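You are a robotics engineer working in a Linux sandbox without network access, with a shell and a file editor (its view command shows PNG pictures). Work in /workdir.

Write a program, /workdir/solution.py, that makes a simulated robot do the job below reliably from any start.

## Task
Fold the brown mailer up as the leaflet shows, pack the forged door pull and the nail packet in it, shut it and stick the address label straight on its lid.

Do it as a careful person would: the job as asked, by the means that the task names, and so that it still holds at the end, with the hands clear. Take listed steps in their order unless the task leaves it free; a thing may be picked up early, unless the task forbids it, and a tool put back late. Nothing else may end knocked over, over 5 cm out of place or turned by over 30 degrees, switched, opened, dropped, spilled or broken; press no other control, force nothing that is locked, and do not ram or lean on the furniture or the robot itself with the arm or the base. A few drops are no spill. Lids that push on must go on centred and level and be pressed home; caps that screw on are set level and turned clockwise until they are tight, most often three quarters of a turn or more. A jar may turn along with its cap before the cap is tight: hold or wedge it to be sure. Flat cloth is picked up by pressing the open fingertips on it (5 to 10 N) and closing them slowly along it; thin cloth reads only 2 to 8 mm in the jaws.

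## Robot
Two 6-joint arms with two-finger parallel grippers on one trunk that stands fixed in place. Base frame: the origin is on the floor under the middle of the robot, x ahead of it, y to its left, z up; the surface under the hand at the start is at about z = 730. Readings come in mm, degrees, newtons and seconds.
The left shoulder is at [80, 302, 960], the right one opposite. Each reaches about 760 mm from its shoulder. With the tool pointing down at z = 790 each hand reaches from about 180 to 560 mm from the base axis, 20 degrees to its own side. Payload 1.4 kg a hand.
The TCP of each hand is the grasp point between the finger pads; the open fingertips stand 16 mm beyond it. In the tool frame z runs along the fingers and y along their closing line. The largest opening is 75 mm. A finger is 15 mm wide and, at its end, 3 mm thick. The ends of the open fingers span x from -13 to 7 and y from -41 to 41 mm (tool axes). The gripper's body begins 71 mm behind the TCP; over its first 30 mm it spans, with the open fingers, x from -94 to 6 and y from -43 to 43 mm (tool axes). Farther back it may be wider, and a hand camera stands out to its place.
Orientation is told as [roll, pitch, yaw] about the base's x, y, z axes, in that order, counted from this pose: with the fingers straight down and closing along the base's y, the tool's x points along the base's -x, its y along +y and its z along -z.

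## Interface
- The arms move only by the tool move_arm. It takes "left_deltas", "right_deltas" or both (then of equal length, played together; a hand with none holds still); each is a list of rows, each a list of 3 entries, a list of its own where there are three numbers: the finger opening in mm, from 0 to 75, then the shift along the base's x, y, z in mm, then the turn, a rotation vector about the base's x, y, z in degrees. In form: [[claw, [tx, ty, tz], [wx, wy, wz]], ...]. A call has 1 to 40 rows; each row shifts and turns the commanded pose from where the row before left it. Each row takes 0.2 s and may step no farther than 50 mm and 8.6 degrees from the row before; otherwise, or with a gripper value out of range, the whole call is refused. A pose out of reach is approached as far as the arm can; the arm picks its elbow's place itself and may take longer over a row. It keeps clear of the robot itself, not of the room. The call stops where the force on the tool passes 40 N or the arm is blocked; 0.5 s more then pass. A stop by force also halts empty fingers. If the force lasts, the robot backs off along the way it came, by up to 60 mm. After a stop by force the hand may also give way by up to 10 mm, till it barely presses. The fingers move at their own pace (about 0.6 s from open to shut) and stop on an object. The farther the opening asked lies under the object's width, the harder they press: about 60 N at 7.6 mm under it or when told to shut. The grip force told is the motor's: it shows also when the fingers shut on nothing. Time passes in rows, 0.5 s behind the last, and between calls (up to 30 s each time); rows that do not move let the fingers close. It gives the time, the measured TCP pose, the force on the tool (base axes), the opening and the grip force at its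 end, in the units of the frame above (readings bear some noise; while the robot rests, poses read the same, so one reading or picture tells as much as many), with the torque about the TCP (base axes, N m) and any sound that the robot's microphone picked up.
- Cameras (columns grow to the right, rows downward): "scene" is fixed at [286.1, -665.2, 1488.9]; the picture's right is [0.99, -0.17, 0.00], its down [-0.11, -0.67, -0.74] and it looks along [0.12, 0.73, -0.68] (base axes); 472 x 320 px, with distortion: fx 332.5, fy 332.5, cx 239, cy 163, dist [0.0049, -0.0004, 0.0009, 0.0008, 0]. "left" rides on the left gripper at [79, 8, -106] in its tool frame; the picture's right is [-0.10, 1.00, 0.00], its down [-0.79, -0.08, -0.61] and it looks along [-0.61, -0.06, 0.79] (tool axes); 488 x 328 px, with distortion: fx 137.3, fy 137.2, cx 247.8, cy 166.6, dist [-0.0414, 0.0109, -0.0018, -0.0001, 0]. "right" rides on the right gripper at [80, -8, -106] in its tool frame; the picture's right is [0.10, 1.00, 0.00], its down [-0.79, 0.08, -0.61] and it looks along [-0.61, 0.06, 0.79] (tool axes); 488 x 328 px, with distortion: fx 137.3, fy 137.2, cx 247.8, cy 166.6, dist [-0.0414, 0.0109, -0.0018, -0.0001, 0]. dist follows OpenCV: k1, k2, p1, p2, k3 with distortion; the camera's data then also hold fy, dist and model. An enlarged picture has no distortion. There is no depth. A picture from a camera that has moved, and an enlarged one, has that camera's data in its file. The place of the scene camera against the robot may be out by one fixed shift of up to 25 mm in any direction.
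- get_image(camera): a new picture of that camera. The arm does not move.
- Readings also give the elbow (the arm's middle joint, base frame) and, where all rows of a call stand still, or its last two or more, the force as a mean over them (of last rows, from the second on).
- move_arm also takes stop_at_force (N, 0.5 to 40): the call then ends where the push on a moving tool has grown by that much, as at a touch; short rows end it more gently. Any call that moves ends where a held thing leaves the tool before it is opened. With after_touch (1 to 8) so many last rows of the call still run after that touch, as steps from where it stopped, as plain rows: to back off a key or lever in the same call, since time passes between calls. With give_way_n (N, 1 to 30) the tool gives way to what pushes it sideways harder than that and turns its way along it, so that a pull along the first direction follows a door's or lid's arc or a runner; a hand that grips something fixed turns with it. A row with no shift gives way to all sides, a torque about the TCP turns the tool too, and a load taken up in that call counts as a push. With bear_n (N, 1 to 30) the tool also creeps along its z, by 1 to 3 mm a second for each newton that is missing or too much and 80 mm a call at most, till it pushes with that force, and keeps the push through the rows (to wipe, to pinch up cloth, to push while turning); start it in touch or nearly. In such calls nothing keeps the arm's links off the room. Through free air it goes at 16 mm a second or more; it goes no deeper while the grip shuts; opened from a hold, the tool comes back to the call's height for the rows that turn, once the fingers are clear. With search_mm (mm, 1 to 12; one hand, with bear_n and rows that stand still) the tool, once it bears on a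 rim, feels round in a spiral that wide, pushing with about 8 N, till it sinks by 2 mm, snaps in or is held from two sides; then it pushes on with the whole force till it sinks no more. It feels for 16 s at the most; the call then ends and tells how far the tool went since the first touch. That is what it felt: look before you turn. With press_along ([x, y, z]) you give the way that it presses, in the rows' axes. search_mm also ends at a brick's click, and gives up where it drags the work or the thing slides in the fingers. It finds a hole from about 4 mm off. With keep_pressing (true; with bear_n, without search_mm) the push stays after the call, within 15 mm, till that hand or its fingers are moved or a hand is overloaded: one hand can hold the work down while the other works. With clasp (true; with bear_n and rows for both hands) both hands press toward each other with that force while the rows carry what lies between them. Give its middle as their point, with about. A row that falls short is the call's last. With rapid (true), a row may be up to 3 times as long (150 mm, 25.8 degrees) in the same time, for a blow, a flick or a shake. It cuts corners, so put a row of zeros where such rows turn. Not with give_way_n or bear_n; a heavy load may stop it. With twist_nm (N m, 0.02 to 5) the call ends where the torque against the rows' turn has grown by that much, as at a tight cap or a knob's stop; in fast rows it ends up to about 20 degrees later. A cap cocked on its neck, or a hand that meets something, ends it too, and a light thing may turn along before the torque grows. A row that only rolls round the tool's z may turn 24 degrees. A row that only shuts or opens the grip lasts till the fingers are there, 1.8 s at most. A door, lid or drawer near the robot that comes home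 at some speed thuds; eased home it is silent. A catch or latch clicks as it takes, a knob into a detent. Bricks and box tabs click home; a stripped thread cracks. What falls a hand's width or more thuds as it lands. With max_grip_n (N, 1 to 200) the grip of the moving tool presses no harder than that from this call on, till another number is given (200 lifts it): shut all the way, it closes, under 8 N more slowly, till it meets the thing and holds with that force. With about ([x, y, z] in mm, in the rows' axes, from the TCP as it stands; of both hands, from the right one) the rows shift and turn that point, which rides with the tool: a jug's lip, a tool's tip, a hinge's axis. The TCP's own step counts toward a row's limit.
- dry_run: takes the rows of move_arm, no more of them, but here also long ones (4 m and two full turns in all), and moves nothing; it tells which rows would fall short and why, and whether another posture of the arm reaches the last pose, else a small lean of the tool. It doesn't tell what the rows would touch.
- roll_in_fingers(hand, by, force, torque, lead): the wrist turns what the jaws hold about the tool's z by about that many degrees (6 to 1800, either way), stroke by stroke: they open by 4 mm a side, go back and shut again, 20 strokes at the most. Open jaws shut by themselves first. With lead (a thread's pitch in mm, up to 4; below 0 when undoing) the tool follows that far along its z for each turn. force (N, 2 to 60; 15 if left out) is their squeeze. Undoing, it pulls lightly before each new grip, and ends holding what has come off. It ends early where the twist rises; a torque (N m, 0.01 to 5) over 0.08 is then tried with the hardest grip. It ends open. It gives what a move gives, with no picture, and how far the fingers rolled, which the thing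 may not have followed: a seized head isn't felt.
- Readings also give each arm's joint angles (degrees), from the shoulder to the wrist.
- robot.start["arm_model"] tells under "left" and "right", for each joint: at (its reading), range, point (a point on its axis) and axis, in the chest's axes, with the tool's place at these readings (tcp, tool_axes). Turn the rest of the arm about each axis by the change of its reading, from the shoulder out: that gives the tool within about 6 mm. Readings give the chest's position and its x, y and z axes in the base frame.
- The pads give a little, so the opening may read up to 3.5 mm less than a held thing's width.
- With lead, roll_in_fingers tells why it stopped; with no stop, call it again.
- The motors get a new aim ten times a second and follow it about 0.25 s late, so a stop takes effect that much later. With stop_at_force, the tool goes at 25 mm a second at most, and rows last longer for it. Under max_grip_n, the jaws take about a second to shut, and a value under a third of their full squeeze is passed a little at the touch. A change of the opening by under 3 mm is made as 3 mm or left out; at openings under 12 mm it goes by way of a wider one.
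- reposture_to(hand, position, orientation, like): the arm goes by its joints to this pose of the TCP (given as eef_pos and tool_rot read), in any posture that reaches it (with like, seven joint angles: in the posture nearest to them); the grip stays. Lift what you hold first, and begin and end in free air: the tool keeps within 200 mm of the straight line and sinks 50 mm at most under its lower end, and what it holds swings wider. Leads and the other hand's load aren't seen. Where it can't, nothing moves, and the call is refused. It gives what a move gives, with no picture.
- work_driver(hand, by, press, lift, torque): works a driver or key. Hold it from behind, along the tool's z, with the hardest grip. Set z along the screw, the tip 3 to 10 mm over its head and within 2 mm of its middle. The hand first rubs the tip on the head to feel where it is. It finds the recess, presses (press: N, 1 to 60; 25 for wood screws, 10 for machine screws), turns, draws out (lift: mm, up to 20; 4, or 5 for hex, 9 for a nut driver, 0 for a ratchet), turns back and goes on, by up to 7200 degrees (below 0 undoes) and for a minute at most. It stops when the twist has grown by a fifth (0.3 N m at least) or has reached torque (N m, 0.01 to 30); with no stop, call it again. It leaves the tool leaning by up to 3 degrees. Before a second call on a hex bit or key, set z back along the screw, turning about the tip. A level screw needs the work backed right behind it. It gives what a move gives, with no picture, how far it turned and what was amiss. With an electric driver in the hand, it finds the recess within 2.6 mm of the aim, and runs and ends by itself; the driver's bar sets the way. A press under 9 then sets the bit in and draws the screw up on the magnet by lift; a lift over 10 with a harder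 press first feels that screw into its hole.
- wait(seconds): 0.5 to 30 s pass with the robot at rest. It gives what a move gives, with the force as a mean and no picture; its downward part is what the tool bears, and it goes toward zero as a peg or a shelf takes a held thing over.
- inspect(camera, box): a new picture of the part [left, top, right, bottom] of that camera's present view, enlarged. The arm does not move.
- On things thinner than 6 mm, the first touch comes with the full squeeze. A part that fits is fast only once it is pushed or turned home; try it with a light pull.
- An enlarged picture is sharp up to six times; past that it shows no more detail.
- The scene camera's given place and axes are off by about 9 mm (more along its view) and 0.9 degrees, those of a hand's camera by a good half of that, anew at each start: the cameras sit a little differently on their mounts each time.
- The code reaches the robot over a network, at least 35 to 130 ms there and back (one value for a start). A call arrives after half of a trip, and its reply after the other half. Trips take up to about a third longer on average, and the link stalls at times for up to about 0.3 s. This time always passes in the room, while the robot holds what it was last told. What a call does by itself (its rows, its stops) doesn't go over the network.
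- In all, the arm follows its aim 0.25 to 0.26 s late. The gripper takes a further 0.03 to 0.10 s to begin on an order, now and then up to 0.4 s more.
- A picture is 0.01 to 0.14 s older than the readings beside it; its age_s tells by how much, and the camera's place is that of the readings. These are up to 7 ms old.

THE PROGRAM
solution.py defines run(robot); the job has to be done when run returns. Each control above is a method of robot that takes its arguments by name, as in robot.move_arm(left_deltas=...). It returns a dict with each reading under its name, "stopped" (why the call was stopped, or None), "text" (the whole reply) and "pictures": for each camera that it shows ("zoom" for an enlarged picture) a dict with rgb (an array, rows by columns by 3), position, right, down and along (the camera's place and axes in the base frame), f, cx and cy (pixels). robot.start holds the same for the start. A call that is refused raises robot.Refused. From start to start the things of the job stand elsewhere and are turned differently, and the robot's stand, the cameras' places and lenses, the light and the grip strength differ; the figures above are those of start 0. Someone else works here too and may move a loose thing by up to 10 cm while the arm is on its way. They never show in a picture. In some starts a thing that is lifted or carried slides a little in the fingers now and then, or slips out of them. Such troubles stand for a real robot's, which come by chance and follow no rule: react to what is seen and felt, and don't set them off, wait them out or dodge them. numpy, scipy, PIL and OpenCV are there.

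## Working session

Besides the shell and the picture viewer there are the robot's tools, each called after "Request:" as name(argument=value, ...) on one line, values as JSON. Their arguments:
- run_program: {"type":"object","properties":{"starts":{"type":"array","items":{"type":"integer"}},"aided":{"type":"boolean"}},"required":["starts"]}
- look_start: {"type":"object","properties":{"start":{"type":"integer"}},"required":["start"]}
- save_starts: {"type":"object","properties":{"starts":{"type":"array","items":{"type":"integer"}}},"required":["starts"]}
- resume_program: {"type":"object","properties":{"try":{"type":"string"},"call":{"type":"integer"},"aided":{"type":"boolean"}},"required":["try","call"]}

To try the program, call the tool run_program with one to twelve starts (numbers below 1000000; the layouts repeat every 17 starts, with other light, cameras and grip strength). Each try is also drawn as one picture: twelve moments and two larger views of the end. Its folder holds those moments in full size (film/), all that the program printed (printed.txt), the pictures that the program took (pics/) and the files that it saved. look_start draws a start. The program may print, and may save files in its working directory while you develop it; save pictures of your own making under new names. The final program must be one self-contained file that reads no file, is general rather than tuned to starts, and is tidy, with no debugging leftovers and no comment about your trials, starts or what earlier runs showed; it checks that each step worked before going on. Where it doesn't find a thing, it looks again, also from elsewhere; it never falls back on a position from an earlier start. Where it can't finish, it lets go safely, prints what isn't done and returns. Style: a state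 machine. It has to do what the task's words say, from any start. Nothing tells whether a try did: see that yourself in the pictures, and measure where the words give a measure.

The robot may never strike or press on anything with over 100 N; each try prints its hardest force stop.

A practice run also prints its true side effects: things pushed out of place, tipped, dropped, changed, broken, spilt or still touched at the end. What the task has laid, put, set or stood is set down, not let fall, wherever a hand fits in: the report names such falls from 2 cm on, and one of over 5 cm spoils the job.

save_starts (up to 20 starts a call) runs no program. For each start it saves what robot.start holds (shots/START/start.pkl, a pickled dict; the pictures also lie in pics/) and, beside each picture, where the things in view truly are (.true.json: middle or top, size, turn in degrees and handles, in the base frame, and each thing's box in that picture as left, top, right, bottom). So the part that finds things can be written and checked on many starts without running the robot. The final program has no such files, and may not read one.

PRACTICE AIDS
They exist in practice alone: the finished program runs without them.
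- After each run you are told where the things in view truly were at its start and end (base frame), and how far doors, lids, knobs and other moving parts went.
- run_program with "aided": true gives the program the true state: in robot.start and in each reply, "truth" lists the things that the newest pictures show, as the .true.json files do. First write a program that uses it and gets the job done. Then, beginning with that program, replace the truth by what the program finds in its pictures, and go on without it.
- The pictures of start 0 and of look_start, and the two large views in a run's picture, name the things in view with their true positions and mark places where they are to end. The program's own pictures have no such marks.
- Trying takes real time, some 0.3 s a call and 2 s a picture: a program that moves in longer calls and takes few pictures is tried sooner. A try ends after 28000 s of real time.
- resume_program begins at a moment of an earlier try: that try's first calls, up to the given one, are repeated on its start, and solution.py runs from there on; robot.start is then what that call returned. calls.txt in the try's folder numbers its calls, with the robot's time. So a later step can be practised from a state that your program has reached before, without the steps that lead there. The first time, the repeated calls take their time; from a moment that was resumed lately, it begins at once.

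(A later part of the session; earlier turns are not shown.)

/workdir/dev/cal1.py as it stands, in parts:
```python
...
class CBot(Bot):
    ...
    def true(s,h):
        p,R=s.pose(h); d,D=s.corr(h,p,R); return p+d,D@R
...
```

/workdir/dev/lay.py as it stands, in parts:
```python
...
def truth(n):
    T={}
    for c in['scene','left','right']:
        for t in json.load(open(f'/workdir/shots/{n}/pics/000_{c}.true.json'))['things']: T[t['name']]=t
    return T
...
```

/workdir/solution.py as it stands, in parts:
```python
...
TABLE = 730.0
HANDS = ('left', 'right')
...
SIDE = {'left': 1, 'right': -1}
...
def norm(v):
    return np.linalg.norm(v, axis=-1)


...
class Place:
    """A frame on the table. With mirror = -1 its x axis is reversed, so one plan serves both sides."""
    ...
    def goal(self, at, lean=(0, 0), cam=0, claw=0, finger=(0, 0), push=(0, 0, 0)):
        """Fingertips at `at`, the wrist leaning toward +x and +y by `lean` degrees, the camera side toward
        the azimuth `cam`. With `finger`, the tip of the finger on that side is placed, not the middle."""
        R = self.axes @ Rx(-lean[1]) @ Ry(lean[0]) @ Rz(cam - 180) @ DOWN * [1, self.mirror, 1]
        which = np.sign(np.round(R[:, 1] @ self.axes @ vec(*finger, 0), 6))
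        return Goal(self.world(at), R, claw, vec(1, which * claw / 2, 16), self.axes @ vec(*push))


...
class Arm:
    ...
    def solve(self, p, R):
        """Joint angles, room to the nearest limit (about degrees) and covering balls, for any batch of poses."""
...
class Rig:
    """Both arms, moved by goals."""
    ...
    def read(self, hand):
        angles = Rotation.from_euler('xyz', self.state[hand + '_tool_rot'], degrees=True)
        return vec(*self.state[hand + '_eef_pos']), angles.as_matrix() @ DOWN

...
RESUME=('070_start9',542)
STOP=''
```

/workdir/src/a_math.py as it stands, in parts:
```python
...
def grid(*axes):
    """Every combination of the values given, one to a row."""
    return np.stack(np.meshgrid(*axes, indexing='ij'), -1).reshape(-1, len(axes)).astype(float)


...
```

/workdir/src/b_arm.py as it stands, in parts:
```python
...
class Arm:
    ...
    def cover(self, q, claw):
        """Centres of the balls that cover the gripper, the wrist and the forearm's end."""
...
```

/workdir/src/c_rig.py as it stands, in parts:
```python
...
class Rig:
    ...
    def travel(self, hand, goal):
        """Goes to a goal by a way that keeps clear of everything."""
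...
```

```bash
cd /workdir; cat > dev/h.py <<'E'


# ================= dev harness (not part of the final program) =================
import pickle, traceback, os, time
np.set_printoptions(precision=1, suppress=True, linewidth=200)
class Pk(pickle.Pickler):
    def persistent_id(s, o):
        if isinstance(o, Spy): return '@'
        if isinstance(o, type) and globals().get(o.__name__) is o: return o.__name__
class Unpk(pickle.Unpickler):
    spy = None
    def persistent_load(s, k): return s.spy if k == '@' else globals()[k]
def short(name): return name.replace('brown mailer ', '')
class Spy:
    def __init__(s, robot):
        s.r = robot; s.start = robot.start; s.Refused = robot.Refused; s.n = 0; s.truth = {}; s.log = []; s.last = robot.start; s.tag = ''; s.note(robot.start); s.out = open('trace.txt', 'w')
    def note(s, r):
        for t in r.get('truth', []): s.truth[short(t['name'])] = t
    def __getattr__(s, name):
        f = getattr(s.r, name)
        def call(**k):
            s.n += 1; r = f(**k)
            if r.get('pictures'):
                s.note(r); s.log.append(dict(n=s.n, tag=s.tag, cam=k.get('camera'), pic=list(r['pictures'].values())[0], truth=r.get('truth'), all=dict(s.truth), state={a: b for a, b in s.last.items() if a not in ('pictures', 'truth', 'text', 'arm_model')}))
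            elif 't' in r:
                s.last = r; fr = [f for f in traceback.extract_stack() if f.filename == traceback.extract_stack()[-1].filename and JOB0 < f.lineno < JOB1]
                print(s.n, f"{r['t']:.0f}s", name, '/'.join(f'{f.name}:{f.lineno - JOB0}' for f in fr[-2:]), *[f"{h[0]}F{np.round(r[h + '_wrist_force']).astype(int)} g{r[h + '_gripper_width']}" for h in HANDS], r.get('heard', ''), r['stopped'] or '', file=s.out, flush=True)
            return r
        return call
def log(*a): print(*a, file=SPY.out, flush=True)
def save(job, state):
    with open(f'ck_{SPY.n}.pkl', 'wb') as f: Pk(f).dump(dict(job=job, state=state, n=SPY.n, truth=SPY.truth, start={k: v for k, v in SPY.start.items() if k != 'truth'}))
    log(f'== {state} @{SPY.n} cpu {time.process_time() - T0:.0f}')
def load(path, spy=None):
    with open(path, 'rb') as f: u = Unpk(f); u.spy = spy; return u.load()
def run(robot):
    global SPY, T0
    SPY = spy = Spy(robot); T0 = time.process_time(); w0 = time.time(); state = None
    try:
        if RESUME:
            ck = load(f'/workdir/runs/{RESUME[0]}/ck_{RESUME[1]}.pkl', spy); job, state = ck['job'], ck['state']
            spy.n, spy.truth, spy.start = ck['n'], ck['truth'], ck['start']; spy.last = job.rig.state
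            for f in os.listdir(f'/workdir/runs/{RESUME[0]}'):
                if f.startswith('ck_') and int(f[3:-4]) <= spy.n: open(f, 'wb').write(open(f'/workdir/runs/{RESUME[0]}/{f}', 'rb').read())
        else:
            job = Job(spy); state = job.FIRST
        while state and state != STOP:
            save(job, state); spy.tag = state; state = job.step(state)
        save(job, state)
    except Exception as e:
        t = ''.join(traceback.format_exception(e)[-3:]) if not isinstance(e, Trouble) else f'TROUBLE #{spy.n} {state}: {e} {[(f.name, f.lineno - JOB0) for f in traceback.extract_tb(e.__traceback__) if JOB0 < f.lineno < JOB1]}'
        print(t); log(t)
    finally:
        print(f'{state} @{spy.n} cpu {time.process_time() - T0:.0f} wall {time.time() - w0:.0f}'); pickle.dump(spy.log, open('log.pkl', 'wb'))
E
cat > b <<'E'
#!/bin/bash
# ./b [RUN CALL] ; env STOP=state, JOB=files of the job (default src/[x-z]*.py)
cd /workdir; cat src/[a-w]*.py > solution.py; J0=$(wc -l < solution.py); cat ${JOB:-src/[x-z]*.py} >> solution.py; J1=$(wc -l < solution.py); cat dev/h.py >> solution.py
if [ -n "$1" ]; then echo "RESUME=('$1',$2)" >> solution.py; else echo "RESUME=None" >> solution.py; fi
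echo "STOP='$STOP'; JOB0=$J0; JOB1=$((J1+1))" >> solution.py; python3 -m pyflakes solution.py 2>/dev/null | head; python3 -c "import ast;ast.parse(open('solution.py').read())"
E
cat > dev/x_survey.py <<'E'
SURVEY = [(330, 170, 290, -20, 0, 180), (400, 330, 290, -15, 0, 100), (360, 300, 160, -35, 45, -135), (360, 240, 130, -10, 30, -90), (380, 60, 160, -20, 50, -120), (280, -40, 240, -40, 20, -165), (420, -40, 130, -50, -20, -165),
  (380, 80, 130, -5, -15, 120), (440, 20, 160, -15, 50, 30), (260, 100, 160, 25, 55, 135)]
def aloft(hand, x, y, z, ahead, aside, cam, claw=75):
    s = SIDE[hand]
    return Place((0, 0), 0).goal((x, s * y, z), lean=(ahead, s * aside), cam=s * cam, claw=claw)
class Job:
    FIRST = 'survey'
    def __init__(s, robot): s.rig = Rig(robot)
    def step(s, state): return getattr(s, state)()
    def survey(s):
        rig = s.rig
        g = grid(np.arange(150, 800, 20), np.arange(-600, 620, 20), [0]); g[:, 2] = TABLE + np.maximum(np.where(g[:, 1] < -40, 80, 35), (g[:, 0] - 540) * 2).clip(0, 330); rig.obstacles = cKDTree(g)
        rig.travel('right', aloft('right', *SURVEY[1]))
        for h in HANDS:
            for spec in SURVEY[::SIDE[h]]:
                rig.travel(h, aloft(h, *spec)); rig.robot.get_image(camera=h)
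            rig.travel(h, aloft(h, 330, 480, 220, -10, 0, 120)); rig.robot.get_image(camera=h); rig.robot.get_image(camera='scene')
E
cat > dev/mock.py <<'E'
"""kinematic dry check of solution.py: python3 dev/mock.py START"""
import sys,pickle,json,os,numpy as np,runpy,io,contextlib,traceback
G=runpy.run_path('/workdir/solution.py'); G=G['run'].__globals__
class Refused(Exception): pass
class Mock:
    Refused=Refused
    def __init__(s,n):
        s.start=pickle.load(open(f'/workdir/shots/{n}/start.pkl','rb')); T={}
        for c in['scene','left','right']:
            for t in json.load(open(f'/workdir/shots/{n}/pics/000_{c}.true.json'))['things']: T[t['name']]=t
        s.A={h:G['Arm'](s.start,h) for h in G['HANDS']}; s.pics=s.start['pictures']; s.n=0
        if G['RESUME']:
            ck=G['load'](f"/workdir/runs/{G['RESUME'][0]}/ck_{G['RESUME'][1]}.pkl"); T=ck['truth']; rig=ck['job'].rig; s.start.update(rig.state); s.P=dict(rig.command); s.n=ck['n']
        else: s.P={h:(np.array(s.start[h+'_eef_pos']),G['Rotation'].from_euler('xyz',s.start[h+'_tool_rot'],degrees=True).as_matrix()@G['DOWN']) for h in s.A}
        s.start['truth']=list(T.values()); s.r={k:v for k,v in s.start.items() if k!='arm_model'}; s.r['pictures']={}
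    def move_arm(s,**k):
        s.r=dict(s.r); s.n+=1; H=[h for h in s.A if k.get(h+'_deltas')]; n=len(k[H[0]+'_deltas']); assert 1<=n<=40; bad={}
        for i in range(n):
            for h in H:
                c,d,w=k[h+'_deltas'][i]; assert 0<=c<=75 and np.linalg.norm(d)<=50.001 and np.linalg.norm(w)<=8.6,(c,d,w)
                s.P[h]=(s.P[h][0]+d,G['turn'](w)@s.P[h][1]); s.r[h+'_gripper_width']=max(c,2)
            S={h:s.A[h].solve(*s.P[h]) for h in s.A}; R=G['RADII']; B={h:s.A[h].cover(S[h][0],s.r[h+'_gripper_width']) for h in s.A}
            v={'gap':(G['norm'](B['left'][:,None]-B['right'])-R[:,None]-R).min()+8}
            for h in H: v['room '+h]=S[h][1]-3; v['body '+h]=(B[h][:,0]-R+1000*(B[h][:,2]>980)).min()-160
            for a,b in v.items():
                if b<0 and b<bad.get(a,(0,))[0]: bad[a]=(round(b),S[a.split()[-1]][0].round() if 'room' in a else '')
        if bad: print('MOCK',s.n,[(f.name,f.lineno-G['JOB0']) for f in traceback.extract_stack() if f.filename.endswith('solution.py') and G['JOB0']<f.lineno<G['JOB1'] and f.name!='step'],bad,file=sys.stderr)
        for h in H:
            p,R=s.P[h]; s.r[h+'_eef_pos']=p.tolist(); s.r[h+'_tool_rot']=G['Rotation'].from_matrix(R@G['DOWN']).as_euler('xyz',degrees=True).tolist(); s.r[h+'_wrist_force']=[0,0,14]
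        s.r['t']+=.6+.2*n; return s.r
    def wait(s,seconds): s.n+=1; s.r['t']+=seconds; return s.r
    def get_image(s,camera): s.n+=1; return {'pictures':{camera:s.pics[camera]},'truth':s.start['truth']}
    def inspect(s,camera,box): s.n+=1; return {'pictures':{'zoom':s.pics[camera]},'truth':s.start['truth']}
os.makedirs('/tmp/mock',exist_ok=True); os.chdir('/tmp/mock')
for n in sys.argv[1:]:
    m=Mock(int(n)); G['run'](m); print('mock',n,m.n,'calls',round(m.r['t']),'s')
E
JOB=dev/x_survey.py ./b; time python3 dev/mock.py 0 4 7 14; cat /tmp/mock/trace.txt | cut -c1-40 | head -30 | tr '\n' ';'
```

```text
None @47 cpu 1 wall 1
mock 0 47 calls 64 s
None @47 cpu 1 wall 1
mock 4 47 calls 65 s
None @47 cpu 1 wall 1
mock 7 47 calls 63 s
None @47 cpu 1 wall 1
mock 14 47 calls 63 s
== survey @0 cpu 0;1 3s move_arm step:9/survey:13 lF[ 0  1 ;2 4s move_arm step:9/survey:16 lF[ 0  0 ;4 7s move_arm step:9/survey:16 lF[ 0  0 ;6 12s move_arm step:9/survey:16 lF[ 0  0;8 14s move_arm step:9/survey:16 lF[ 0  0;10 15s move_arm step:9/survey:16 lF[ 0  ;12 18s move_arm step:9/survey:16 lF[ 0  ;14 20s move_arm step:9/survey:16 lF[ 0  ;16 23s move_arm step:9/survey:16 lF[ 0  ;18 26s move_arm step:9/survey:16 lF[ 0  ;20 30s move_arm step:9/survey:16 lF[ 0  ;22 33s move_arm step:9/survey:17 lF[ 0  ;25 35s move_arm step:9/survey:16 lF[ 0  ;27 39s move_arm step:9/survey:16 lF[ 0  ;29 42s move_arm step:9/survey:16 lF[ 0  ;31 45s move_arm step:9/survey:16 lF[ 0  ;33 48s move_arm step:9/survey:16 lF[ 0  ;35 50s move_arm step:9/survey:16 lF[ 0  ;37 52s move_arm step:9/survey:16 lF[ 0  ;39 54s move_arm step:9/survey:16 lF[ 0  ;41 58s move_arm step:9/survey:16 lF[ 0  ;43 61s move_arm step:9/survey:16 lF[ 0  ;45 63s move_arm step:9/survey:17 lF[ 0  ;== None @47 cpu 1;
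real	0m5.979s
user	0m5.982s
sys	0m0.116s
```

Request:
run_program(starts=[0,1,2,3], aided=true)

```text
start 0: the program ran to its end; ended at 70 s after 47 calls; force stops 0; side effects: none; picture: runs/072_start0/film.png
truly, at the start (base frame, mm): brown mailer middle [461.0, 122.0, 731.0], turned -144.0 degrees; forged door pull middle [532.0, 425.0, 744.0], turned -133.0 degrees; brown mailer inside top [463.0, 119.0, 733.0], turned -144.0 degrees; nail packet middle [419.0, 307.0, 739.0], turned 31.0 degrees; address label middle [386.0, -305.0, 805.0], turned -126.0 degrees; brown mailer right inner wall middle [322.0, 22.0, 731.0], turned to 0.0 degrees (shut 90.0, open 0.0); brown mailer right wall top middle [345.0, 39.0, 731.0], turned to 0.0 degrees (shut 90.0, open 0.0); brown mailer right outer wall middle [369.0, 56.0, 731.0], turned to -0.0 degrees (shut 90.0, open 0.0); brown mailer right back ear middle [419.0, -4.0, 731.0], turned to 0.0 degrees (shut 90.0, open 0.0); brown mailer front wall middle [415.0, 187.0, 731.0], turned to 0.0 degrees (shut 90.0, open 0.0); brown mailer left front ear middle [503.0, 249.0, 731.0], turned to -0.0 degrees (shut 90.0, open 0.0); brown mailer right front ear middle [327.0, 122.0, 731.0], turned to -0.0 degrees (shut 90.0, open 0.0); brown mailer right lid wing middle [477.0, -62.0, 731.0], turned to 0.0 degrees (shut 90.0, open 0.0); brown mailer left outer wall middle [553.0, 189.0, 731.0], turned to -0.0 degrees (shut 90.0, open 0.0); brown mailer left wall top middle [577.0, 206.0, 731.0], turned to 0.0 degrees (shut 90.0, open 0.0); brown mailer back wall middle [508.0, 58.0, 731.0], turned to -0.0 degrees (shut 90.0, open 0.0)
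truly, at the end (base frame, mm): brown mailer middle [461.0, 122.0, 731.0], turned -144.0 degrees; forged door pull middle [532.0, 425.0, 744.0], turned -133.0 degrees; brown mailer inside top [463.0, 119.0, 733.0], turned -144.0 degrees; nail packet middle [419.0, 307.0, 739.0], turned 31.0 degrees; address label middle [386.0, -305.0, 805.0], turned -126.0 degrees; label feeder middle [435.0, -341.0, 767.0], turned -126.0 degrees; brown mailer left front ear middle [503.0, 249.0, 731.0], turned to -0.0 degrees (shut 90.0, open 0.0); brown mailer front wall middle [415.0, 187.0, 731.0], turned to 0.0 degrees (shut 90.0, open 0.0); brown mailer left outer wall middle [553.0, 189.0, 731.0], turned to -0.0 degrees (shut 90.0, open 0.0); brown mailer left wall top middle [577.0, 206.0, 731.0], turned to 0.0 degrees (shut 90.0, open 0.0); brown mailer left inner wall middle [600.0, 223.0, 731.0], turned to 0.0 degrees (shut 90.0, open 0.0)
truly, parts that move: brown mailer right inner wall turns from 90 (shut) to 0 (open) degrees: 0 at the start, 0 to 0 on the way, 0 at the end; brown mailer right wall top turns from 90 (shut) to 0 (open) degrees: 0 at the start, 0 to 0 on the way, 0 at the end; brown mailer right outer wall turns from 90 (shut) to 0 (open) degrees: -0 at the start, -0 to -0 on the way, -0 at the end; brown mailer right back ear turns from 90 (shut) to 0 (open) degrees: 0 at the start, 0 to 0 on the way, 0 at the end; brown mailer front wall turns from 90 (shut) to 0 (open) degrees: 0 at the start, 0 to 0 on the way, 0 at the end; brown mailer left front ear turns from 90 (shut) to 0 (open) degrees: -0 at the start, -0 to -0 on the way, -0 at the end; brown mailer right front ear turns from 90 (shut) to 0 (open) degrees: -0 at the start, -0 to -0 on the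 way, -0 at the end; brown mailer right lid wing turns from 90 (shut) to 0 (open) degrees: 0 at the start, 0 to 0 on the way, 0 at the end
None @47 cpu 1 wall 54

start 1: the program ran to its end; ended at 69 s after 47 calls; force stops 0; side effects: none; picture: runs/072_start1/film.png
truly, at the start (base frame, mm): brown mailer middle [318.0, 23.0, 731.0], turned -88.0 degrees; forged door pull middle [439.0, 331.0, 744.0], turned 76.0 degrees; brown mailer inside top [322.0, 23.0, 733.0], turned -88.0 degrees; nail packet middle [279.0, 331.0, 739.0], turned -167.0 degrees; address label middle [395.0, -313.0, 805.0], turned -60.0 degrees; brown mailer front wall middle [238.0, 21.0, 731.0], turned to 0.0 degrees (shut 90.0, open 0.0); brown mailer right front ear middle [243.0, -88.0, 731.0], turned to -0.0 degrees (shut 90.0, open 0.0); brown mailer right outer wall middle [321.0, -91.0, 731.0], turned to -0.0 degrees (shut 90.0, open 0.0); brown mailer right wall top middle [322.0, -119.0, 731.0], turned to 0.0 degrees (shut 90.0, open 0.0); brown mailer right inner wall middle [323.0, -148.0, 731.0], turned to 0.0 degrees (shut 90.0, open 0.0); brown mailer right back ear middle [399.0, -82.0, 731.0], turned to 0.0 degrees (shut 90.0, open 0.0); brown mailer back wall middle [397.0, 26.0, 731.0], turned to -0.0 degrees (shut 90.0, open 0.0); brown mailer left inner wall middle [312.0, 194.0, 731.0], turned to 0.0 degrees (shut 90.0, open 0.0); brown mailer left front ear middle [236.0, 129.0, 731.0], turned to -0.0 degrees (shut 90.0, open 0.0); brown mailer left wall top middle [313.0, 166.0, 731.0], turned to 0.0 degrees (shut 90.0, open 0.0); brown mailer left outer wall middle [314.0, 137.0, 731.0], turned to -0.0 degrees (shut 90.0, open 0.0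)
truly, at the end (base frame, mm): brown mailer middle [318.0, 23.0, 731.0], turned -88.0 degrees; forged door pull middle [439.0, 331.0, 744.0], turned 76.0 degrees; brown mailer inside top [322.0, 23.0, 733.0], turned -88.0 degrees; nail packet middle [279.0, 331.0, 739.0], turned -167.0 degrees; address label middle [395.0, -313.0, 805.0], turned -60.0 degrees; label feeder middle [447.0, -283.0, 767.0], turned -60.0 degrees; brown mailer left inner wall middle [312.0, 194.0, 731.0], turned to 0.0 degrees (shut 90.0, open 0.0); brown mailer left wall top middle [313.0, 166.0, 731.0], turned to 0.0 degrees (shut 90.0, open 0.0); brown mailer right inner wall middle [323.0, -148.0, 731.0], turned to 0.0 degrees (shut 90.0, open 0.0); brown mailer left outer wall middle [314.0, 137.0, 731.0], turned to -0.0 degrees (shut 90.0, open 0.0); brown mailer left back ear middle [392.0, 134.0, 731.0], turned to 0.0 degrees (shut 90.0, open 0.0); brown mailer right wall top middle [322.0, -119.0, 731.0], turned to 0.0 degrees (shut 90.0, open 0.0); brown mailer left front ear middle [236.0, 129.0, 731.0], turned to -0.0 degrees (shut 90.0, open 0.0)
truly, parts that move: brown mailer front wall turns from 90 (shut) to 0 (open) degrees: 0 at the start, 0 to 0 on the way, 0 at the end; brown mailer right front ear turns from 90 (shut) to 0 (open) degrees: -0 at the start, -0 to -0 on the way, -0 at the end; brown mailer right outer wall turns from 90 (shut) to 0 (open) degrees: -0 at the start, -0 to -0 on the way, -0 at the end; brown mailer right wall top turns from 90 (shut) to 0 (open) degrees: 0 at the start, 0 to 0 on the way, 0 at the end; brown mailer right inner wall turns from 90 (shut) to 0 (open) degrees: 0 at the start, 0 to 0 on the way, 0 at the end; brown mailer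 right back ear turns from 90 (shut) to 0 (open) degrees: 0 at the start, 0 to 0 on the way, 0 at the end; brown mailer back wall turns from 90 (shut) to 0 (open) degrees: -0 at the start, -0 to -0 on the way, -0 at the end; brown mailer left inner wall turns from 90 (shut) to 0 (open) degrees: 0 at the start, 0 to 0 on the way, 0 at the end
None @47 cpu 1 wall 55

start 2: the program ran to its end; ended at 67 s after 47 calls; force stops 0; side effects: none; picture: runs/072_start2/film.png
truly, at the start (base frame, mm): brown mailer middle [252.0, -10.0, 731.0], turned -93.0 degrees; forged door pull middle [330.0, 336.0, 744.0], turned -174.0 degrees; brown mailer inside top [256.0, -10.0, 733.0], turned -93.0 degrees; nail packet middle [375.0, 252.0, 739.0], turned 37.0 degrees; address label middle [425.0, -362.0, 805.0], turned -61.0 degrees; brown mailer right back ear middle [324.0, -122.0, 731.0], turned to 0.0 degrees (shut 90.0, open 0.0); brown mailer back wall middle [331.0, -14.0, 731.0], turned to -0.0 degrees (shut 90.0, open 0.0); brown mailer right lid wing middle [405.0, -113.0, 731.0], turned to 0.0 degrees (shut 90.0, open 0.0); brown mailer right outer wall middle [246.0, -123.0, 731.0], turned to -0.0 degrees (shut 90.0, open 0.0); brown mailer right wall top middle [245.0, -152.0, 731.0], turned to 0.0 degrees (shut 90.0, open 0.0); brown mailer lid middle [409.0, -17.0, 731.0], turned to -0.0 degrees (shut 90.0, open 0.0); brown mailer right inner wall middle [243.0, -181.0, 731.0], turned to 0.0 degrees (shut 90.0, open 0.0); brown mailer left inner wall middle [260.0, 161.0, 731.0], turned to 0.0 degrees (shut 90.0, open 0.0); brown mailer left wall top middle [259.0, 133.0, 731.0], turned to 0.0 degrees (shut 90.0, open 0.0); brown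 mailer left back ear middle [335.0, 95.0, 731.0], turned to 0.0 degrees (shut 90.0, open 0.0); brown mailer left outer wall middle [257.0, 104.0, 731.0], turned to -0.0 degrees (shut 90.0, open 0.0)
truly, at the end (base frame, mm): brown mailer middle [252.0, -10.0, 731.0], turned -93.0 degrees; forged door pull middle [330.0, 336.0, 744.0], turned -174.0 degrees; nail packet middle [375.0, 252.0, 739.0], turned 37.0 degrees; address label middle [425.0, -362.0, 805.0], turned -61.0 degrees; label feeder middle [478.0, -332.0, 767.0], turned -61.0 degrees; brown mailer right inner wall middle [243.0, -181.0, 731.0], turned to 0.0 degrees (shut 90.0, open 0.0); brown mailer left inner wall middle [260.0, 161.0, 731.0], turned to 0.0 degrees (shut 90.0, open 0.0); brown mailer right wall top middle [245.0, -152.0, 731.0], turned to 0.0 degrees (shut 90.0, open 0.0); brown mailer left wall top middle [259.0, 133.0, 731.0], turned to 0.0 degrees (shut 90.0, open 0.0); brown mailer right back ear middle [324.0, -122.0, 731.0], turned to 0.0 degrees (shut 90.0, open 0.0); brown mailer right outer wall middle [246.0, -123.0, 731.0], turned to -0.0 degrees (shut 90.0, open 0.0); brown mailer right lid wing middle [405.0, -113.0, 731.0], turned to 0.0 degrees (shut 90.0, open 0.0); brown mailer left outer wall middle [257.0, 104.0, 731.0], turned to -0.0 degrees (shut 90.0, open 0.0)
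truly, parts that move: brown mailer right back ear turns from 90 (shut) to 0 (open) degrees: 0 at the start, 0 to 0 on the way, 0 at the end; brown mailer back wall turns from 90 (shut) to 0 (open) degrees: -0 at the start, -0 to -0 on the way, -0 at the end; brown mailer right lid wing turns from 90 (shut) to 0 (open) degrees: 0 at the start, 0 to 0 on the way, 0 at the end; brown mailer right outer wall turns from 90 (shut) to 0 (open) degrees: -0 at the start, -0 to -0 on the way, -0 at the end; brown mailer right wall top turns from 90 (shut) to 0 (open) degrees: 0 at the start, 0 to 0 on the way, 0 at the end; brown mailer lid turns from 90 (shut) to 0 (open) degrees: -0 at the start, -0 to -0 on the way, -0 at the end; brown mailer right inner wall turns from 90 (shut) to 0 (open) degrees: 0 at the start, 0 to 0 on the way, 0 at the end; brown mailer left inner wall turns from 90 (shut) to 0 (open) degrees: 0 at the start, 0 to 0 on the way, 0 at the end
None @47 cpu 1 wall 55

start 3: the program ran to its end; ended at 68 s after 47 calls; force stops 0; side effects: none; picture: runs/072_start3/film.png
truly, at the start (base frame, mm): brown mailer middle [288.0, 43.0, 731.0], turned -64.0 degrees; forged door pull middle [370.0, 337.0, 744.0], turned -66.0 degrees; brown mailer inside top [291.0, 45.0, 733.0], turned -64.0 degrees; nail packet middle [246.0, 305.0, 739.0], turned -113.0 degrees; address label middle [319.0, -396.0, 805.0], turned -69.0 degrees; brown mailer right front ear middle [265.0, -88.0, 731.0], turned to -0.0 degrees (shut 90.0, open 0.0); brown mailer right outer wall middle [338.0, -59.0, 731.0], turned to -0.0 degrees (shut 90.0, open 0.0); brown mailer right wall top middle [350.0, -85.0, 731.0], turned to 0.0 degrees (shut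 90.0, open 0.0); brown mailer front wall middle [216.0, 9.0, 731.0], turned to 0.0 degrees (shut 90.0, open 0.0); brown mailer right inner wall middle [362.0, -111.0, 731.0], turned to 0.0 degrees (shut 90.0, open 0.0); brown mailer right back ear middle [405.0, -20.0, 731.0], turned to 0.0 degrees (shut 90.0, open 0.0); brown mailer back wall middle [359.0, 78.0, 731.0], turned to -0.0 degrees (shut 90.0, open 0.0); brown mailer left front ear middle [170.0, 107.0, 731.0], turned to -0.0 degrees (shut 90.0, open 0.0); brown mailer left outer wall middle [238.0, 146.0, 731.0], turned to -0.0 degrees (shut 90.0, open 0.0); brown mailer left back ear middle [311.0, 175.0, 731.0], turned to 0.0 degrees (shut 90.0, open 0.0); brown mailer left lid wing middle [389.0, 198.0, 731.0], turned to 0.0 degrees (shut 90.0, open 0.0)
truly, at the end (base frame, mm): brown mailer middle [288.0, 43.0, 731.0], turned -64.0 degrees; forged door pull middle [370.0, 337.0, 744.0], turned -66.0 degrees; brown mailer inside top [291.0, 45.0, 733.0], turned -64.0 degrees; nail packet middle [246.0, 305.0, 739.0], turned -113.0 degrees; address label middle [319.0, -396.0, 805.0], turned -69.0 degrees; label feeder middle [376.0, -374.0, 767.0], turned -69.0 degrees; brown mailer left lid wing middle [389.0, 198.0, 731.0], turned to 0.0 degrees (shut 90.0, open 0.0); brown mailer left back ear middle [311.0, 175.0, 731.0], turned to 0.0 degrees (shut 90.0, open 0.0); brown mailer left inner wall middle [213.0, 197.0, 731.0], turned to 0.0 degrees (shut 90.0, open 0.0); brown mailer left wall top middle [225.0, 172.0, 731.0], turned to 0.0 degrees (shut 90.0, open 0.0); brown mailer left outer wall middle [238.0, 146.0, 731.0], turned to -0.0 degrees (shut 90.0, open 0.0); brown mailer right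 inner wall middle [362.0, -111.0, 731.0], turned to 0.0 degrees (shut 90.0, open 0.0); brown mailer tuck flap middle [496.0, 144.0, 731.0], turned to -0.0 degrees (shut 90.0, open 0.0); brown mailer lid middle [429.0, 112.0, 731.0], turned to -0.0 degrees (shut 90.0, open 0.0)
truly, parts that move: brown mailer right front ear turns from 90 (shut) to 0 (open) degrees: -0 at the start, -0 to -0 on the way, -0 at the end; brown mailer right outer wall turns from 90 (shut) to 0 (open) degrees: -0 at the start, -0 to -0 on the way, -0 at the end; brown mailer right wall top turns from 90 (shut) to 0 (open) degrees: 0 at the start, 0 to 0 on the way, 0 at the end; brown mailer front wall turns from 90 (shut) to 0 (open) degrees: 0 at the start, 0 to 0 on the way, 0 at the end; brown mailer right inner wall turns from 90 (shut) to 0 (open) degrees: 0 at the start, 0 to 0 on the way, 0 at the end; brown mailer right back ear turns from 90 (shut) to 0 (open) degrees: 0 at the start, 0 to 0 on the way, 0 at the end; brown mailer back wall turns from 90 (shut) to 0 (open) degrees: -0 at the start, -0 to -0 on the way, -0 at the end; brown mailer left front ear turns from 90 (shut) to 0 (open) degrees: -0 at the start, -0 to -0 on the way, -0 at the end
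None @47 cpu 1 wall 55
```

```bash
cd /workdir; ls -lt --time-style=full-iso runs/*/log.pkl | head -4; ls runs | tail -5
```

```text
-rw-r--r-- 1 agent agent 11584700 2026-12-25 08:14:56.131294446 +0000 runs/072_start3/log.pkl
-rw-r--r-- 1 agent agent 11583845 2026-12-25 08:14:56.023294441 +0000 runs/072_start2/log.pkl
-rw-r--r-- 1 agent agent 11583740 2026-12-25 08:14:55.755294428 +0000 runs/072_start1/log.pkl
-rw-r--r-- 1 agent agent 11581095 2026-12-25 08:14:55.351294409 +0000 runs/072_start0/log.pkl
071_start9
072_start0
072_start1
072_start2
072_start3
```

Request:
run_program(starts=[4,5,6,7,8,10,11,12,13,14,15,16], aided=true)

```text
start 4: the program ran to its end; ended at 70 s after 47 calls; force stops 0; side effects: none; picture: runs/073_start4/film.png
truly, at the start (base frame, mm): brown mailer middle [369.0, 25.0, 731.0], turned 23.0 degrees; forged door pull middle [491.0, 333.0, 744.0], turned 137.0 degrees; brown mailer inside top [367.0, 29.0, 733.0], turned 23.0 degrees; nail packet middle [337.0, 338.0, 739.0], turned -90.0 degrees; address label middle [462.0, -334.0, 805.0], turned -55.0 degrees; brown mailer left front ear middle [300.0, -89.0, 731.0], turned to -0.0 degrees (shut 90.0, open 0.0); brown mailer front wall middle [400.0, -47.0, 731.0], turned to 0.0 degrees (shut 90.0, open 0.0); brown mailer left outer wall middle [264.0, -19.0, 731.0], turned to -0.0 degrees (shut 90.0, open 0.0); brown mailer left wall top middle [238.0, -31.0, 731.0], turned to 0.0 degrees (shut 90.0, open 0.0); brown mailer left inner wall middle [212.0, -42.0, 731.0], turned to 0.0 degrees (shut 90.0, open 0.0); brown mailer left back ear middle [239.0, 55.0, 731.0], turned to 0.0 degrees (shut 90.0, open 0.0); brown mailer back wall middle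 [338.0, 99.0, 731.0], turned to -0.0 degrees (shut 90.0, open 0.0); brown mailer right front ear middle [499.0, -4.0, 731.0], turned to -0.0 degrees (shut 90.0, open 0.0); brown mailer right outer wall middle [474.0, 70.0, 731.0], turned to -0.0 degrees (shut 90.0, open 0.0); label feeder middle [512.0, -300.0, 767.0], turned -55.0 degrees; brown mailer left lid wing middle [219.0, 134.0, 731.0], turned to 0.0 degrees (shut 90.0, open 0.0)
truly, at the end (base frame, mm): brown mailer middle [369.0, 25.0, 731.0], turned 23.0 degrees; forged door pull middle [491.0, 333.0, 744.0], turned 137.0 degrees; brown mailer inside top [367.0, 29.0, 733.0], turned 23.0 degrees; nail packet middle [337.0, 338.0, 739.0], turned -90.0 degrees; address label middle [462.0, -334.0, 805.0], turned -55.0 degrees; label feeder middle [512.0, -300.0, 767.0], turned -55.0 degrees; brown mailer tuck flap middle [278.0, 239.0, 731.0], turned to -0.0 degrees (shut 90.0, open 0.0); brown mailer right lid wing middle [394.0, 209.0, 731.0], turned to 0.0 degrees (shut 90.0, open 0.0); brown mailer lid middle [307.0, 170.0, 731.0], turned to -0.0 degrees (shut 90.0, open 0.0); brown mailer right back ear middle [438.0, 140.0, 731.0], turned to 0.0 degrees (shut 90.0, open 0.0); brown mailer left lid wing middle [219.0, 134.0, 731.0], turned to 0.0 degrees (shut 90.0, open 0.0)
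truly, parts that move: brown mailer left front ear turns from 90 (shut) to 0 (open) degrees: -0 at the start, -0 to -0 on the way, -0 at the end; brown mailer front wall turns from 90 (shut) to 0 (open) degrees: 0 at the start, 0 to 0 on the way, 0 at the end; brown mailer left outer wall turns from 90 (shut) to 0 (open) degrees: -0 at the start, -0 to -0 on the way, -0 at the end; brown mailer left wall top turns from 90 (shut) to 0 (open) degrees: 0 at the start, 0 to 0 on the way, 0 at the end; brown mailer left inner wall turns from 90 (shut) to 0 (open) degrees: 0 at the start, 0 to 0 on the way, 0 at the end; brown mailer left back ear turns from 90 (shut) to 0 (open) degrees: 0 at the start, 0 to 0 on the way, 0 at the end; brown mailer back wall turns from 90 (shut) to 0 (open) degrees: -0 at the start, -0 to -0 on the way, -0 at the end; brown mailer right front ear turns from 90 (shut) to 0 (open) degrees: -0 at the start, -0 to -0 on the way, -0 at the end
None @47 cpu 2 wall 58

start 5: the program ran to its end; ended at 71 s after 47 calls; force stops 0; side effects: none; picture: runs/073_start5/film.png
truly, at the start (base frame, mm): brown mailer middle [426.0, 94.0, 731.0], turned -66.0 degrees; forged door pull middle [587.0, 400.0, 744.0], turned -101.0 degrees; brown mailer inside top [430.0, 96.0, 733.0], turned -66.0 degrees; nail packet middle [478.0, 374.0, 739.0], turned 28.0 degrees; address label middle [506.0, -196.0, 805.0], turned -92.0 degrees; brown mailer front wall middle [354.0, 63.0, 731.0], turned to 0.0 degrees (shut 90.0, open 0.0); brown mailer right front ear middle [398.0, -36.0, 731.0], turned to -0.0 degrees (shut 90.0, open 0.0); brown mailer left front ear middle [311.0, 163.0, 731.0], turned to -0.0 degrees (shut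 90.0, open 0.0); brown mailer right outer wall middle [472.0, -10.0, 731.0], turned to -0.0 degrees (shut 90.0, open 0.0); brown mailer right wall top middle [483.0, -37.0, 731.0], turned to 0.0 degrees (shut 90.0, open 0.0); brown mailer right inner wall middle [495.0, -63.0, 731.0], turned to 0.0 degrees (shut 90.0, open 0.0); brown mailer left outer wall middle [381.0, 199.0, 731.0], turned to -0.0 degrees (shut 90.0, open 0.0); brown mailer left wall top middle [369.0, 225.0, 731.0], turned to 0.0 degrees (shut 90.0, open 0.0); brown mailer back wall middle [499.0, 126.0, 731.0], turned to -0.0 degrees (shut 90.0, open 0.0); brown mailer right back ear middle [541.0, 26.0, 731.0], turned to 0.0 degrees (shut 90.0, open 0.0); brown mailer left inner wall middle [358.0, 251.0, 731.0], turned to 0.0 degrees (shut 90.0, open 0.0)
truly, at the end (base frame, mm): brown mailer middle [426.0, 94.0, 731.0], turned -66.0 degrees; forged door pull middle [587.0, 400.0, 744.0], turned -101.0 degrees; brown mailer inside top [430.0, 96.0, 733.0], turned -66.0 degrees; nail packet middle [478.0, 374.0, 739.0], turned 28.0 degrees; address label middle [506.0, -196.0, 805.0], turned -92.0 degrees; brown mailer left inner wall middle [358.0, 251.0, 731.0], turned to 0.0 degrees (shut 90.0, open 0.0); brown mailer left wall top middle [369.0, 225.0, 731.0], turned to 0.0 degrees (shut 90.0, open 0.0); brown mailer left back ear middle [455.0, 225.0, 731.0], turned to 0.0 degrees (shut 90.0, open 0.0); brown mailer left outer wall middle [381.0, 199.0, 731.0], turned to -0.0 degrees (shut 90.0, open 0.0); brown mailer left lid wing middle [534.0, 245.0, 731.0], turned to 0.0 degrees (shut 90.0, open 0.0); brown mailer left front ear middle [311.0, 163.0, 731.0], turned to -0.0 degrees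 (shut 90.0, open 0.0); label feeder middle [566.0, -198.0, 767.0], turned -92.0 degrees
truly, parts that move: brown mailer front wall turns from 90 (shut) to 0 (open) degrees: 0 at the start, 0 to 0 on the way, 0 at the end; brown mailer right front ear turns from 90 (shut) to 0 (open) degrees: -0 at the start, -0 to -0 on the way, -0 at the end; brown mailer left front ear turns from 90 (shut) to 0 (open) degrees: -0 at the start, -0 to -0 on the way, -0 at the end; brown mailer right outer wall turns from 90 (shut) to 0 (open) degrees: -0 at the start, -0 to -0 on the way, -0 at the end; brown mailer right wall top turns from 90 (shut) to 0 (open) degrees: 0 at the start, 0 to 0 on the way, 0 at the end; brown mailer right inner wall turns from 90 (shut) to 0 (open) degrees: 0 at the start, 0 to 0 on the way, 0 at the end; brown mailer left outer wall turns from 90 (shut) to 0 (open) degrees: -0 at the start, -0 to -0 on the way, -0 at the end; brown mailer left wall top turns from 90 (shut) to 0 (open) degrees: 0 at the start, 0 to 0 on the way, 0 at the end
None @47 cpu 1 wall 59

start 6: the program ran to its end; ended at 69 s after 47 calls; force stops 0; side effects: none; picture: runs/073_start6/film.png
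truly, at the start (base frame, mm): brown mailer middle [431.0, -50.0, 731.0], turned -57.0 degrees; forged door pull middle [513.0, 173.0, 744.0], turned 11.0 degrees; brown mailer inside top [435.0, -48.0, 733.0], turned -57.0 degrees; nail packet middle [330.0, 217.0, 739.0], turned -38.0 degrees; address label middle [514.0, -289.0, 805.0], turned -121.0 degrees; brown mailer left inner wall middle [337.0, 93.0, 731.0], turned to 0.0 degrees (shut 90.0, open 0.0); brown mailer left wall top middle [353.0, 69.0, 731.0], turned to 0.0 degrees (shut 90.0, open 0.0); brown mailer left back ear middle [437.0, 83.0, 731.0], turned to 0.0 degrees (shut 90.0, open 0.0); brown mailer left outer wall middle [369.0, 45.0, 731.0], turned to -0.0 degrees (shut 90.0, open 0.0); brown mailer left lid wing middle [512.0, 117.0, 731.0], turned to 0.0 degrees (shut 90.0, open 0.0); brown mailer left front ear middle [306.0, -2.0, 731.0], turned to -0.0 degrees (shut 90.0, open 0.0); brown mailer front wall middle [365.0, -94.0, 731.0], turned to 0.0 degrees (shut 90.0, open 0.0); brown mailer back wall middle [498.0, -6.0, 731.0], turned to -0.0 degrees (shut 90.0, open 0.0); brown mailer right front ear middle [425.0, -184.0, 731.0], turned to -0.0 degrees (shut 90.0, open 0.0); brown mailer lid middle [563.0, 36.0, 731.0], turned to -0.0 degrees (shut 90.0, open 0.0); brown mailer right outer wall middle [494.0, -145.0, 731.0], turned to -0.0 degrees (shut 90.0, open 0.0)
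truly, at the end (base frame, mm): brown mailer middle [431.0, -50.0, 731.0], turned -57.0 degrees; forged door pull middle [513.0, 173.0, 744.0], turned 11.0 degrees; brown mailer inside top [435.0, -48.0, 733.0], turned -57.0 degrees; nail packet middle [330.0, 217.0, 739.0], turned -38.0 degrees; address label middle [514.0, -289.0, 805.0], turned -121.0 degrees; label feeder middle [565.0, -321.0, 767.0], turned -121.0 degrees; brown mailer right front ear middle [425.0, -184.0, 731.0], turned to -0.0 degrees (shut 90.0, open 0.0); brown mailer right inner wall middle [525.0, -193.0, 731.0], turned to 0.0 degrees (shut 90.0, open 0.0); brown mailer right wall top middle [510.0, -170.0, 731.0], turned to 0.0 degrees (shut 90.0, open 0.0); brown mailer right outer wall middle [494.0, -145.0, 731.0], turned to -0.0 degrees (shut 90.0, open 0.0)
truly, parts that move: brown mailer left inner wall turns from 90 (shut) to 0 (open) degrees: 0 at the start, 0 to 0 on the way, 0 at the end; brown mailer left wall top turns from 90 (shut) to 0 (open) degrees: 0 at the start, 0 to 0 on the way, 0 at the end; brown mailer left back ear turns from 90 (shut) to 0 (open) degrees: 0 at the start, 0 to 0 on the way, 0 at the end; brown mailer left outer wall turns from 90 (shut) to 0 (open) degrees: -0 at the start, -0 to -0 on the way, -0 at the end; brown mailer left lid wing turns from 90 (shut) to 0 (open) degrees: 0 at the start, 0 to 0 on the way, 0 at the end; brown mailer left front ear turns from 90 (shut) to 0 (open) degrees: -0 at the start, -0 to -0 on the way, -0 at the end; brown mailer front wall turns from 90 (shut) to 0 (open) degrees: 0 at the start, 0 to 0 on the way, 0 at the end; brown mailer back wall turns from 90 (shut) to 0 (open) degrees: -0 at the start,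 -0 to -0 on the way, -0 at the end
None @47 cpu 2 wall 54

start 7: the program ran to its end; ended at 69 s after 47 calls; force stops 0; side effects: none; picture: runs/073_start7/film.png
truly, at the start (base frame, mm): brown mailer middle [405.0, 13.0, 731.0], turned 25.0 degrees; forged door pull middle [584.0, 340.0, 744.0], turned -150.0 degrees; brown mailer inside top [403.0, 17.0, 733.0], turned 25.0 degrees; nail packet middle [480.0, 441.0, 739.0], turned 16.0 degrees; address label middle [334.0, -326.0, 805.0], turned -96.0 degrees; brown mailer tuck flap middle [307.0, 223.0, 731.0], turned to -0.0 degrees (shut 90.0, open 0.0); label feeder middle [394.0, -332.0, 767.0], turned -96.0 degrees; brown mailer lid middle [338.0, 156.0, 731.0], turned to -0.0 degrees (shut 90.0, open 0.0); brown mailer right lid wing middle [424.0, 197.0, 731.0], turned to 0.0 degrees (shut 90.0, open 0.0); brown mailer left lid wing middle [251.0, 117.0, 731.0], turned to 0.0 degrees (shut 90.0, open 0.0); brown mailer back wall middle [371.0, 85.0, 731.0], turned to -0.0 degrees (shut 90.0, open 0.0); brown mailer right back ear middle [470.0, 130.0, 731.0], turned to 0.0 degrees (shut 90.0, open 0.0); brown mailer left back ear middle [273.0, 38.0, 731.0], turned to 0.0 degrees (shut 90.0, open 0.0); brown mailer right outer wall middle [508.0, 61.0, 731.0], turned to -0.0 degrees (shut 90.0, open 0.0); brown mailer right wall top middle [534.0, 73.0, 731.0], turned to 0.0 degrees (shut 90.0, open 0.0); brown mailer left outer wall middle [301.0, -35.0, 731.0], turned to -0.0 degrees (shut 90.0, open 0.0)
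truly, at the end (base frame, mm): brown mailer middle [405.0, 13.0, 731.0], turned 25.0 degrees; forged door pull middle [584.0, 340.0, 744.0], turned -150.0 degrees; brown mailer inside top [403.0, 17.0, 733.0], turned 25.0 degrees; nail packet middle [480.0, 441.0, 739.0], turned 16.0 degrees; address label middle [334.0, -326.0, 805.0], turned -96.0 degrees; label feeder middle [394.0, -332.0, 767.0], turned -96.0 degrees; brown mailer tuck flap middle [307.0, 223.0, 731.0], turned to -0.0 degrees (shut 90.0, open 0.0); brown mailer right lid wing middle [424.0, 197.0, 731.0], turned to 0.0 degrees (shut 90.0, open 0.0); brown mailer lid middle [338.0, 156.0, 731.0], turned to -0.0 degrees (shut 90.0, open 0.0); brown mailer left lid wing middle [251.0, 117.0, 731.0], turned to 0.0 degrees (shut 90.0, open 0.0); brown mailer right back ear middle [470.0, 130.0, 731.0], turned to 0.0 degrees (shut 90.0, open 0.0)
truly, parts that move: brown mailer tuck flap turns from 90 (shut) to 0 (open) degrees: -0 at the start, -0 to -0 on the way, -0 at the end; brown mailer lid turns from 90 (shut) to 0 (open) degrees: -0 at the start, -0 to -0 on the way, -0 at the end; brown mailer right lid wing turns from 90 (shut) to 0 (open) degrees: 0 at the start, 0 to 0 on the way, 0 at the end; brown mailer left lid wing turns from 90 (shut) to 0 (open) degrees: 0 at the start, 0 to 0 on the way, 0 at the end; brown mailer back wall turns from 90 (shut) to 0 (open) degrees: -0 at the start, -0 to -0 on the way, -0 at the end; brown mailer right back ear turns from 90 (shut) to 0 (open) degrees: 0 at the start, 0 to 0 on the way, 0 at the end; brown mailer left back ear turns from 90 (shut) to 0 (open) degrees: 0 at the start, 0 to 0 on the way, 0 at the end; brown mailer right outer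 wall turns from 90 (shut) to 0 (open) degrees: -0 at the start, -0 to -0 on the way, -0 at the end
None @47 cpu 2 wall 56

start 8: the program ran to its end; ended at 68 s after 47 calls; force stops 0; side effects: none; picture: runs/073_start8/film.png
truly, at the start (base frame, mm): brown mailer middle [382.0, 119.0, 731.0], turned -60.0 degrees; forged door pull middle [339.0, 445.0, 744.0], turned -83.0 degrees; brown mailer inside top [385.0, 121.0, 733.0], turned -60.0 degrees; nail packet middle [511.0, 391.0, 739.0], turned 145.0 degrees; address label middle [451.0, -119.0, 805.0], turned -123.0 degrees; brown mailer front wall middle [313.0, 80.0, 731.0], turned to 0.0 degrees (shut 90.0, open 0.0); brown mailer right front ear middle [368.0, -14.0, 731.0], turned to -0.0 degrees (shut 90.0, open 0.0); brown mailer left front ear middle [260.0, 174.0, 731.0], turned to -0.0 degrees (shut 90.0, open 0.0); brown mailer right outer wall middle [439.0, 20.0, 731.0], turned to -0.0 degrees (shut 90.0, open 0.0); brown mailer right wall top middle [453.0, -5.0, 731.0], turned to 0.0 degrees (shut 90.0, open 0.0); brown mailer left inner wall middle [297.0, 268.0, 731.0], turned to 0.0 degrees (shut 90.0, open 0.0); brown mailer left wall top middle [311.0, 243.0, 731.0], turned to 0.0 degrees (shut 90.0, open 0.0); brown mailer right inner wall middle [467.0, -29.0, 731.0], turned to 0.0 degrees (shut 90.0, open 0.0); brown mailer left outer wall middle [325.0, 218.0, 731.0], turned to -0.0 degrees (shut 90.0, open 0.0); brown mailer left back ear middle [396.0, 252.0, 731.0], turned to 0.0 degrees (shut 90.0, open 0.0); brown mailer back wall middle [451.0, 159.0, 731.0], turned to -0.0 degrees (shut 90.0, open 0.0)
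truly, at the end (base frame, mm): brown mailer middle [382.0, 119.0, 731.0], turned -60.0 degrees; forged door pull middle [339.0, 445.0, 744.0], turned -83.0 degrees; brown mailer inside top [385.0, 121.0, 733.0], turned -60.0 degrees; nail packet middle [511.0, 391.0, 739.0], turned 145.0 degrees; address label middle [451.0, -119.0, 805.0], turned -123.0 degrees; brown mailer left inner wall middle [297.0, 268.0, 731.0], turned to 0.0 degrees (shut 90.0, open 0.0); brown mailer left back ear middle [396.0, 252.0, 731.0], turned to 0.0 degrees (shut 90.0, open 0.0); brown mailer left wall top middle [311.0, 243.0, 731.0], turned to 0.0 degrees (shut 90.0, open 0.0); brown mailer left lid wing middle [472.0, 281.0, 731.0], turned to 0.0 degrees (shut 90.0, open 0.0); brown mailer left outer wall middle [325.0, 218.0, 731.0], turned to -0.0 degrees (shut 90.0, open 0.0); brown mailer left front ear middle [260.0, 174.0, 731.0], turned to -0.0 degrees (shut 90.0, open 0.0); brown mailer lid middle [518.0, 197.0, 731.0], turned to -0.0 degrees (shut 90.0, open 0.0); brown mailer back wall middle [451.0, 159.0, 731.0], turned to -0.0 degrees (shut 90.0, open 0.0); label feeder middle [501.0, -151.0, 767.0], turned -123.0 degrees; brown mailer tuck flap middle [583.0, 234.0, 731.0], turned to -0.0 degrees (shut 90.0, open 0.0)
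truly, parts that move: brown mailer front wall turns from 90 (shut) to 0 (open) degrees: 0 at the start, 0 to 0 on the way, 0 at the end; brown mailer right front ear turns from 90 (shut) to 0 (open) degrees: -0 at the start, -0 to -0 on the way, -0 at the end; brown mailer left front ear turns from 90 (shut) to 0 (open) degrees: -0 at the start, -0 to -0 on the way, -0 at the end; brown mailer right outer wall turns from 90 (shut) to 0 (open) degrees: -0 at the start, -0 to -0 on the way, -0 at the end; brown mailer right wall top turns from 90 (shut) to 0 (open) degrees: 0 at the start, 0 to 0 on the way, 0 at the end; brown mailer left inner wall turns from 90 (shut) to 0 (open) degrees: 0 at the start, 0 to 0 on the way, 0 at the end; brown mailer left wall top turns from 90 (shut) to 0 (open) degrees: 0 at the start, 0 to 0 on the way, 0 at the end; brown mailer right inner wall turns from 90 (shut) to 0 (open) degrees: 0 at the start, 0 to 0 on the way, 0 at the end
None @47 cpu 1 wall 60

start 10: the program ran to its end; ended at 68 s after 47 calls; force stops 0; side effects: none; picture: runs/073_start10/film.png
truly, at the start (base frame, mm): brown mailer middle [349.0, -67.0, 731.0], turned -31.0 degrees; forged door pull middle [459.0, 312.0, 744.0], turned 134.0 degrees; brown mailer inside top [351.0, -63.0, 733.0], turned -31.0 degrees; nail packet middle [305.0, 314.0, 739.0], turned -96.0 degrees; address label middle [534.0, -330.0, 805.0], turned -53.0 degrees; brown mailer left lid wing middle [347.0, 119.0, 731.0], turned to 0.0 degrees (shut 90.0, open 0.0); brown mailer left back ear middle [295.0, 56.0, 731.0], turned to 0.0 degrees (shut 90.0, open 0.0); brown mailer lid middle [429.0, 69.0, 731.0], turned to -0.0 degrees (shut 90.0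, open 0.0); brown mailer back wall middle [389.0, 2.0, 731.0], turned to -0.0 degrees (shut 90.0, open 0.0); brown mailer left outer wall middle [250.0, -9.0, 731.0], turned to -0.0 degrees (shut 90.0, open 0.0); brown mailer left front ear middle [216.0, -79.0, 731.0], turned to -0.0 degrees (shut 90.0, open 0.0); brown mailer left wall top middle [226.0, 6.0, 731.0], turned to 0.0 degrees (shut 90.0, open 0.0); brown mailer left inner wall middle [201.0, 20.0, 731.0], turned to 0.0 degrees (shut 90.0, open 0.0); brown mailer front wall middle [308.0, -135.0, 731.0], turned to 0.0 degrees (shut 90.0, open 0.0); brown mailer tuck flap middle [467.0, 133.0, 731.0], turned to -0.0 degrees (shut 90.0, open 0.0); brown mailer right lid wing middle [511.0, 22.0, 731.0], turned to 0.0 degrees (shut 90.0, open 0.0)
truly, at the end (base frame, mm): brown mailer middle [349.0, -67.0, 731.0], turned -31.0 degrees; forged door pull middle [459.0, 312.0, 744.0], turned 134.0 degrees; brown mailer inside top [351.0, -63.0, 733.0], turned -31.0 degrees; nail packet middle [305.0, 314.0, 739.0], turned -96.0 degrees; address label middle [534.0, -330.0, 805.0], turned -53.0 degrees; label feeder middle [582.0, -294.0, 767.0], turned -53.0 degrees; brown mailer right front ear middle [402.0, -189.0, 731.0], turned to -0.0 degrees (shut 90.0, open 0.0); brown mailer front wall middle [308.0, -135.0, 731.0], turned to 0.0 degrees (shut 90.0, open 0.0); brown mailer right inner wall middle [496.0, -154.0, 731.0], turned to 0.0 degrees (shut 90.0, open 0.0); brown mailer right wall top middle [472.0, -139.0, 731.0], turned to 0.0 degrees (shut 90.0, open 0.0); brown mailer left lid wing middle [347.0, 119.0, 731.0], turned to 0.0 degrees (shut 90.0, open 0.0); brown mailer right outer wall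 middle [447.0, -125.0, 731.0], turned to -0.0 degrees (shut 90.0, open 0.0); brown mailer tuck flap middle [467.0, 133.0, 731.0], turned to -0.0 degrees (shut 90.0, open 0.0)
truly, parts that move: brown mailer left lid wing turns from 90 (shut) to 0 (open) degrees: 0 at the start, 0 to 0 on the way, 0 at the end; brown mailer left back ear turns from 90 (shut) to 0 (open) degrees: 0 at the start, 0 to 0 on the way, 0 at the end; brown mailer lid turns from 90 (shut) to 0 (open) degrees: -0 at the start, -0 to -0 on the way, -0 at the end; brown mailer back wall turns from 90 (shut) to 0 (open) degrees: -0 at the start, -0 to -0 on the way, -0 at the end; brown mailer left outer wall turns from 90 (shut) to 0 (open) degrees: -0 at the start, -0 to -0 on the way, -0 at the end; brown mailer left front ear turns from 90 (shut) to 0 (open) degrees: -0 at the start, -0 to -0 on the way, -0 at the end; brown mailer left wall top turns from 90 (shut) to 0 (open) degrees: 0 at the start, 0 to 0 on the way, 0 at the end; brown mailer left inner wall turns from 90 (shut) to 0 (open) degrees: 0 at the start, 0 to 0 on the way, 0 at the end
None @47 cpu 1 wall 59

start 11: the program ran to its end; ended at 67 s after 47 calls; force stops 0; side effects: none; picture: runs/073_start11/film.png
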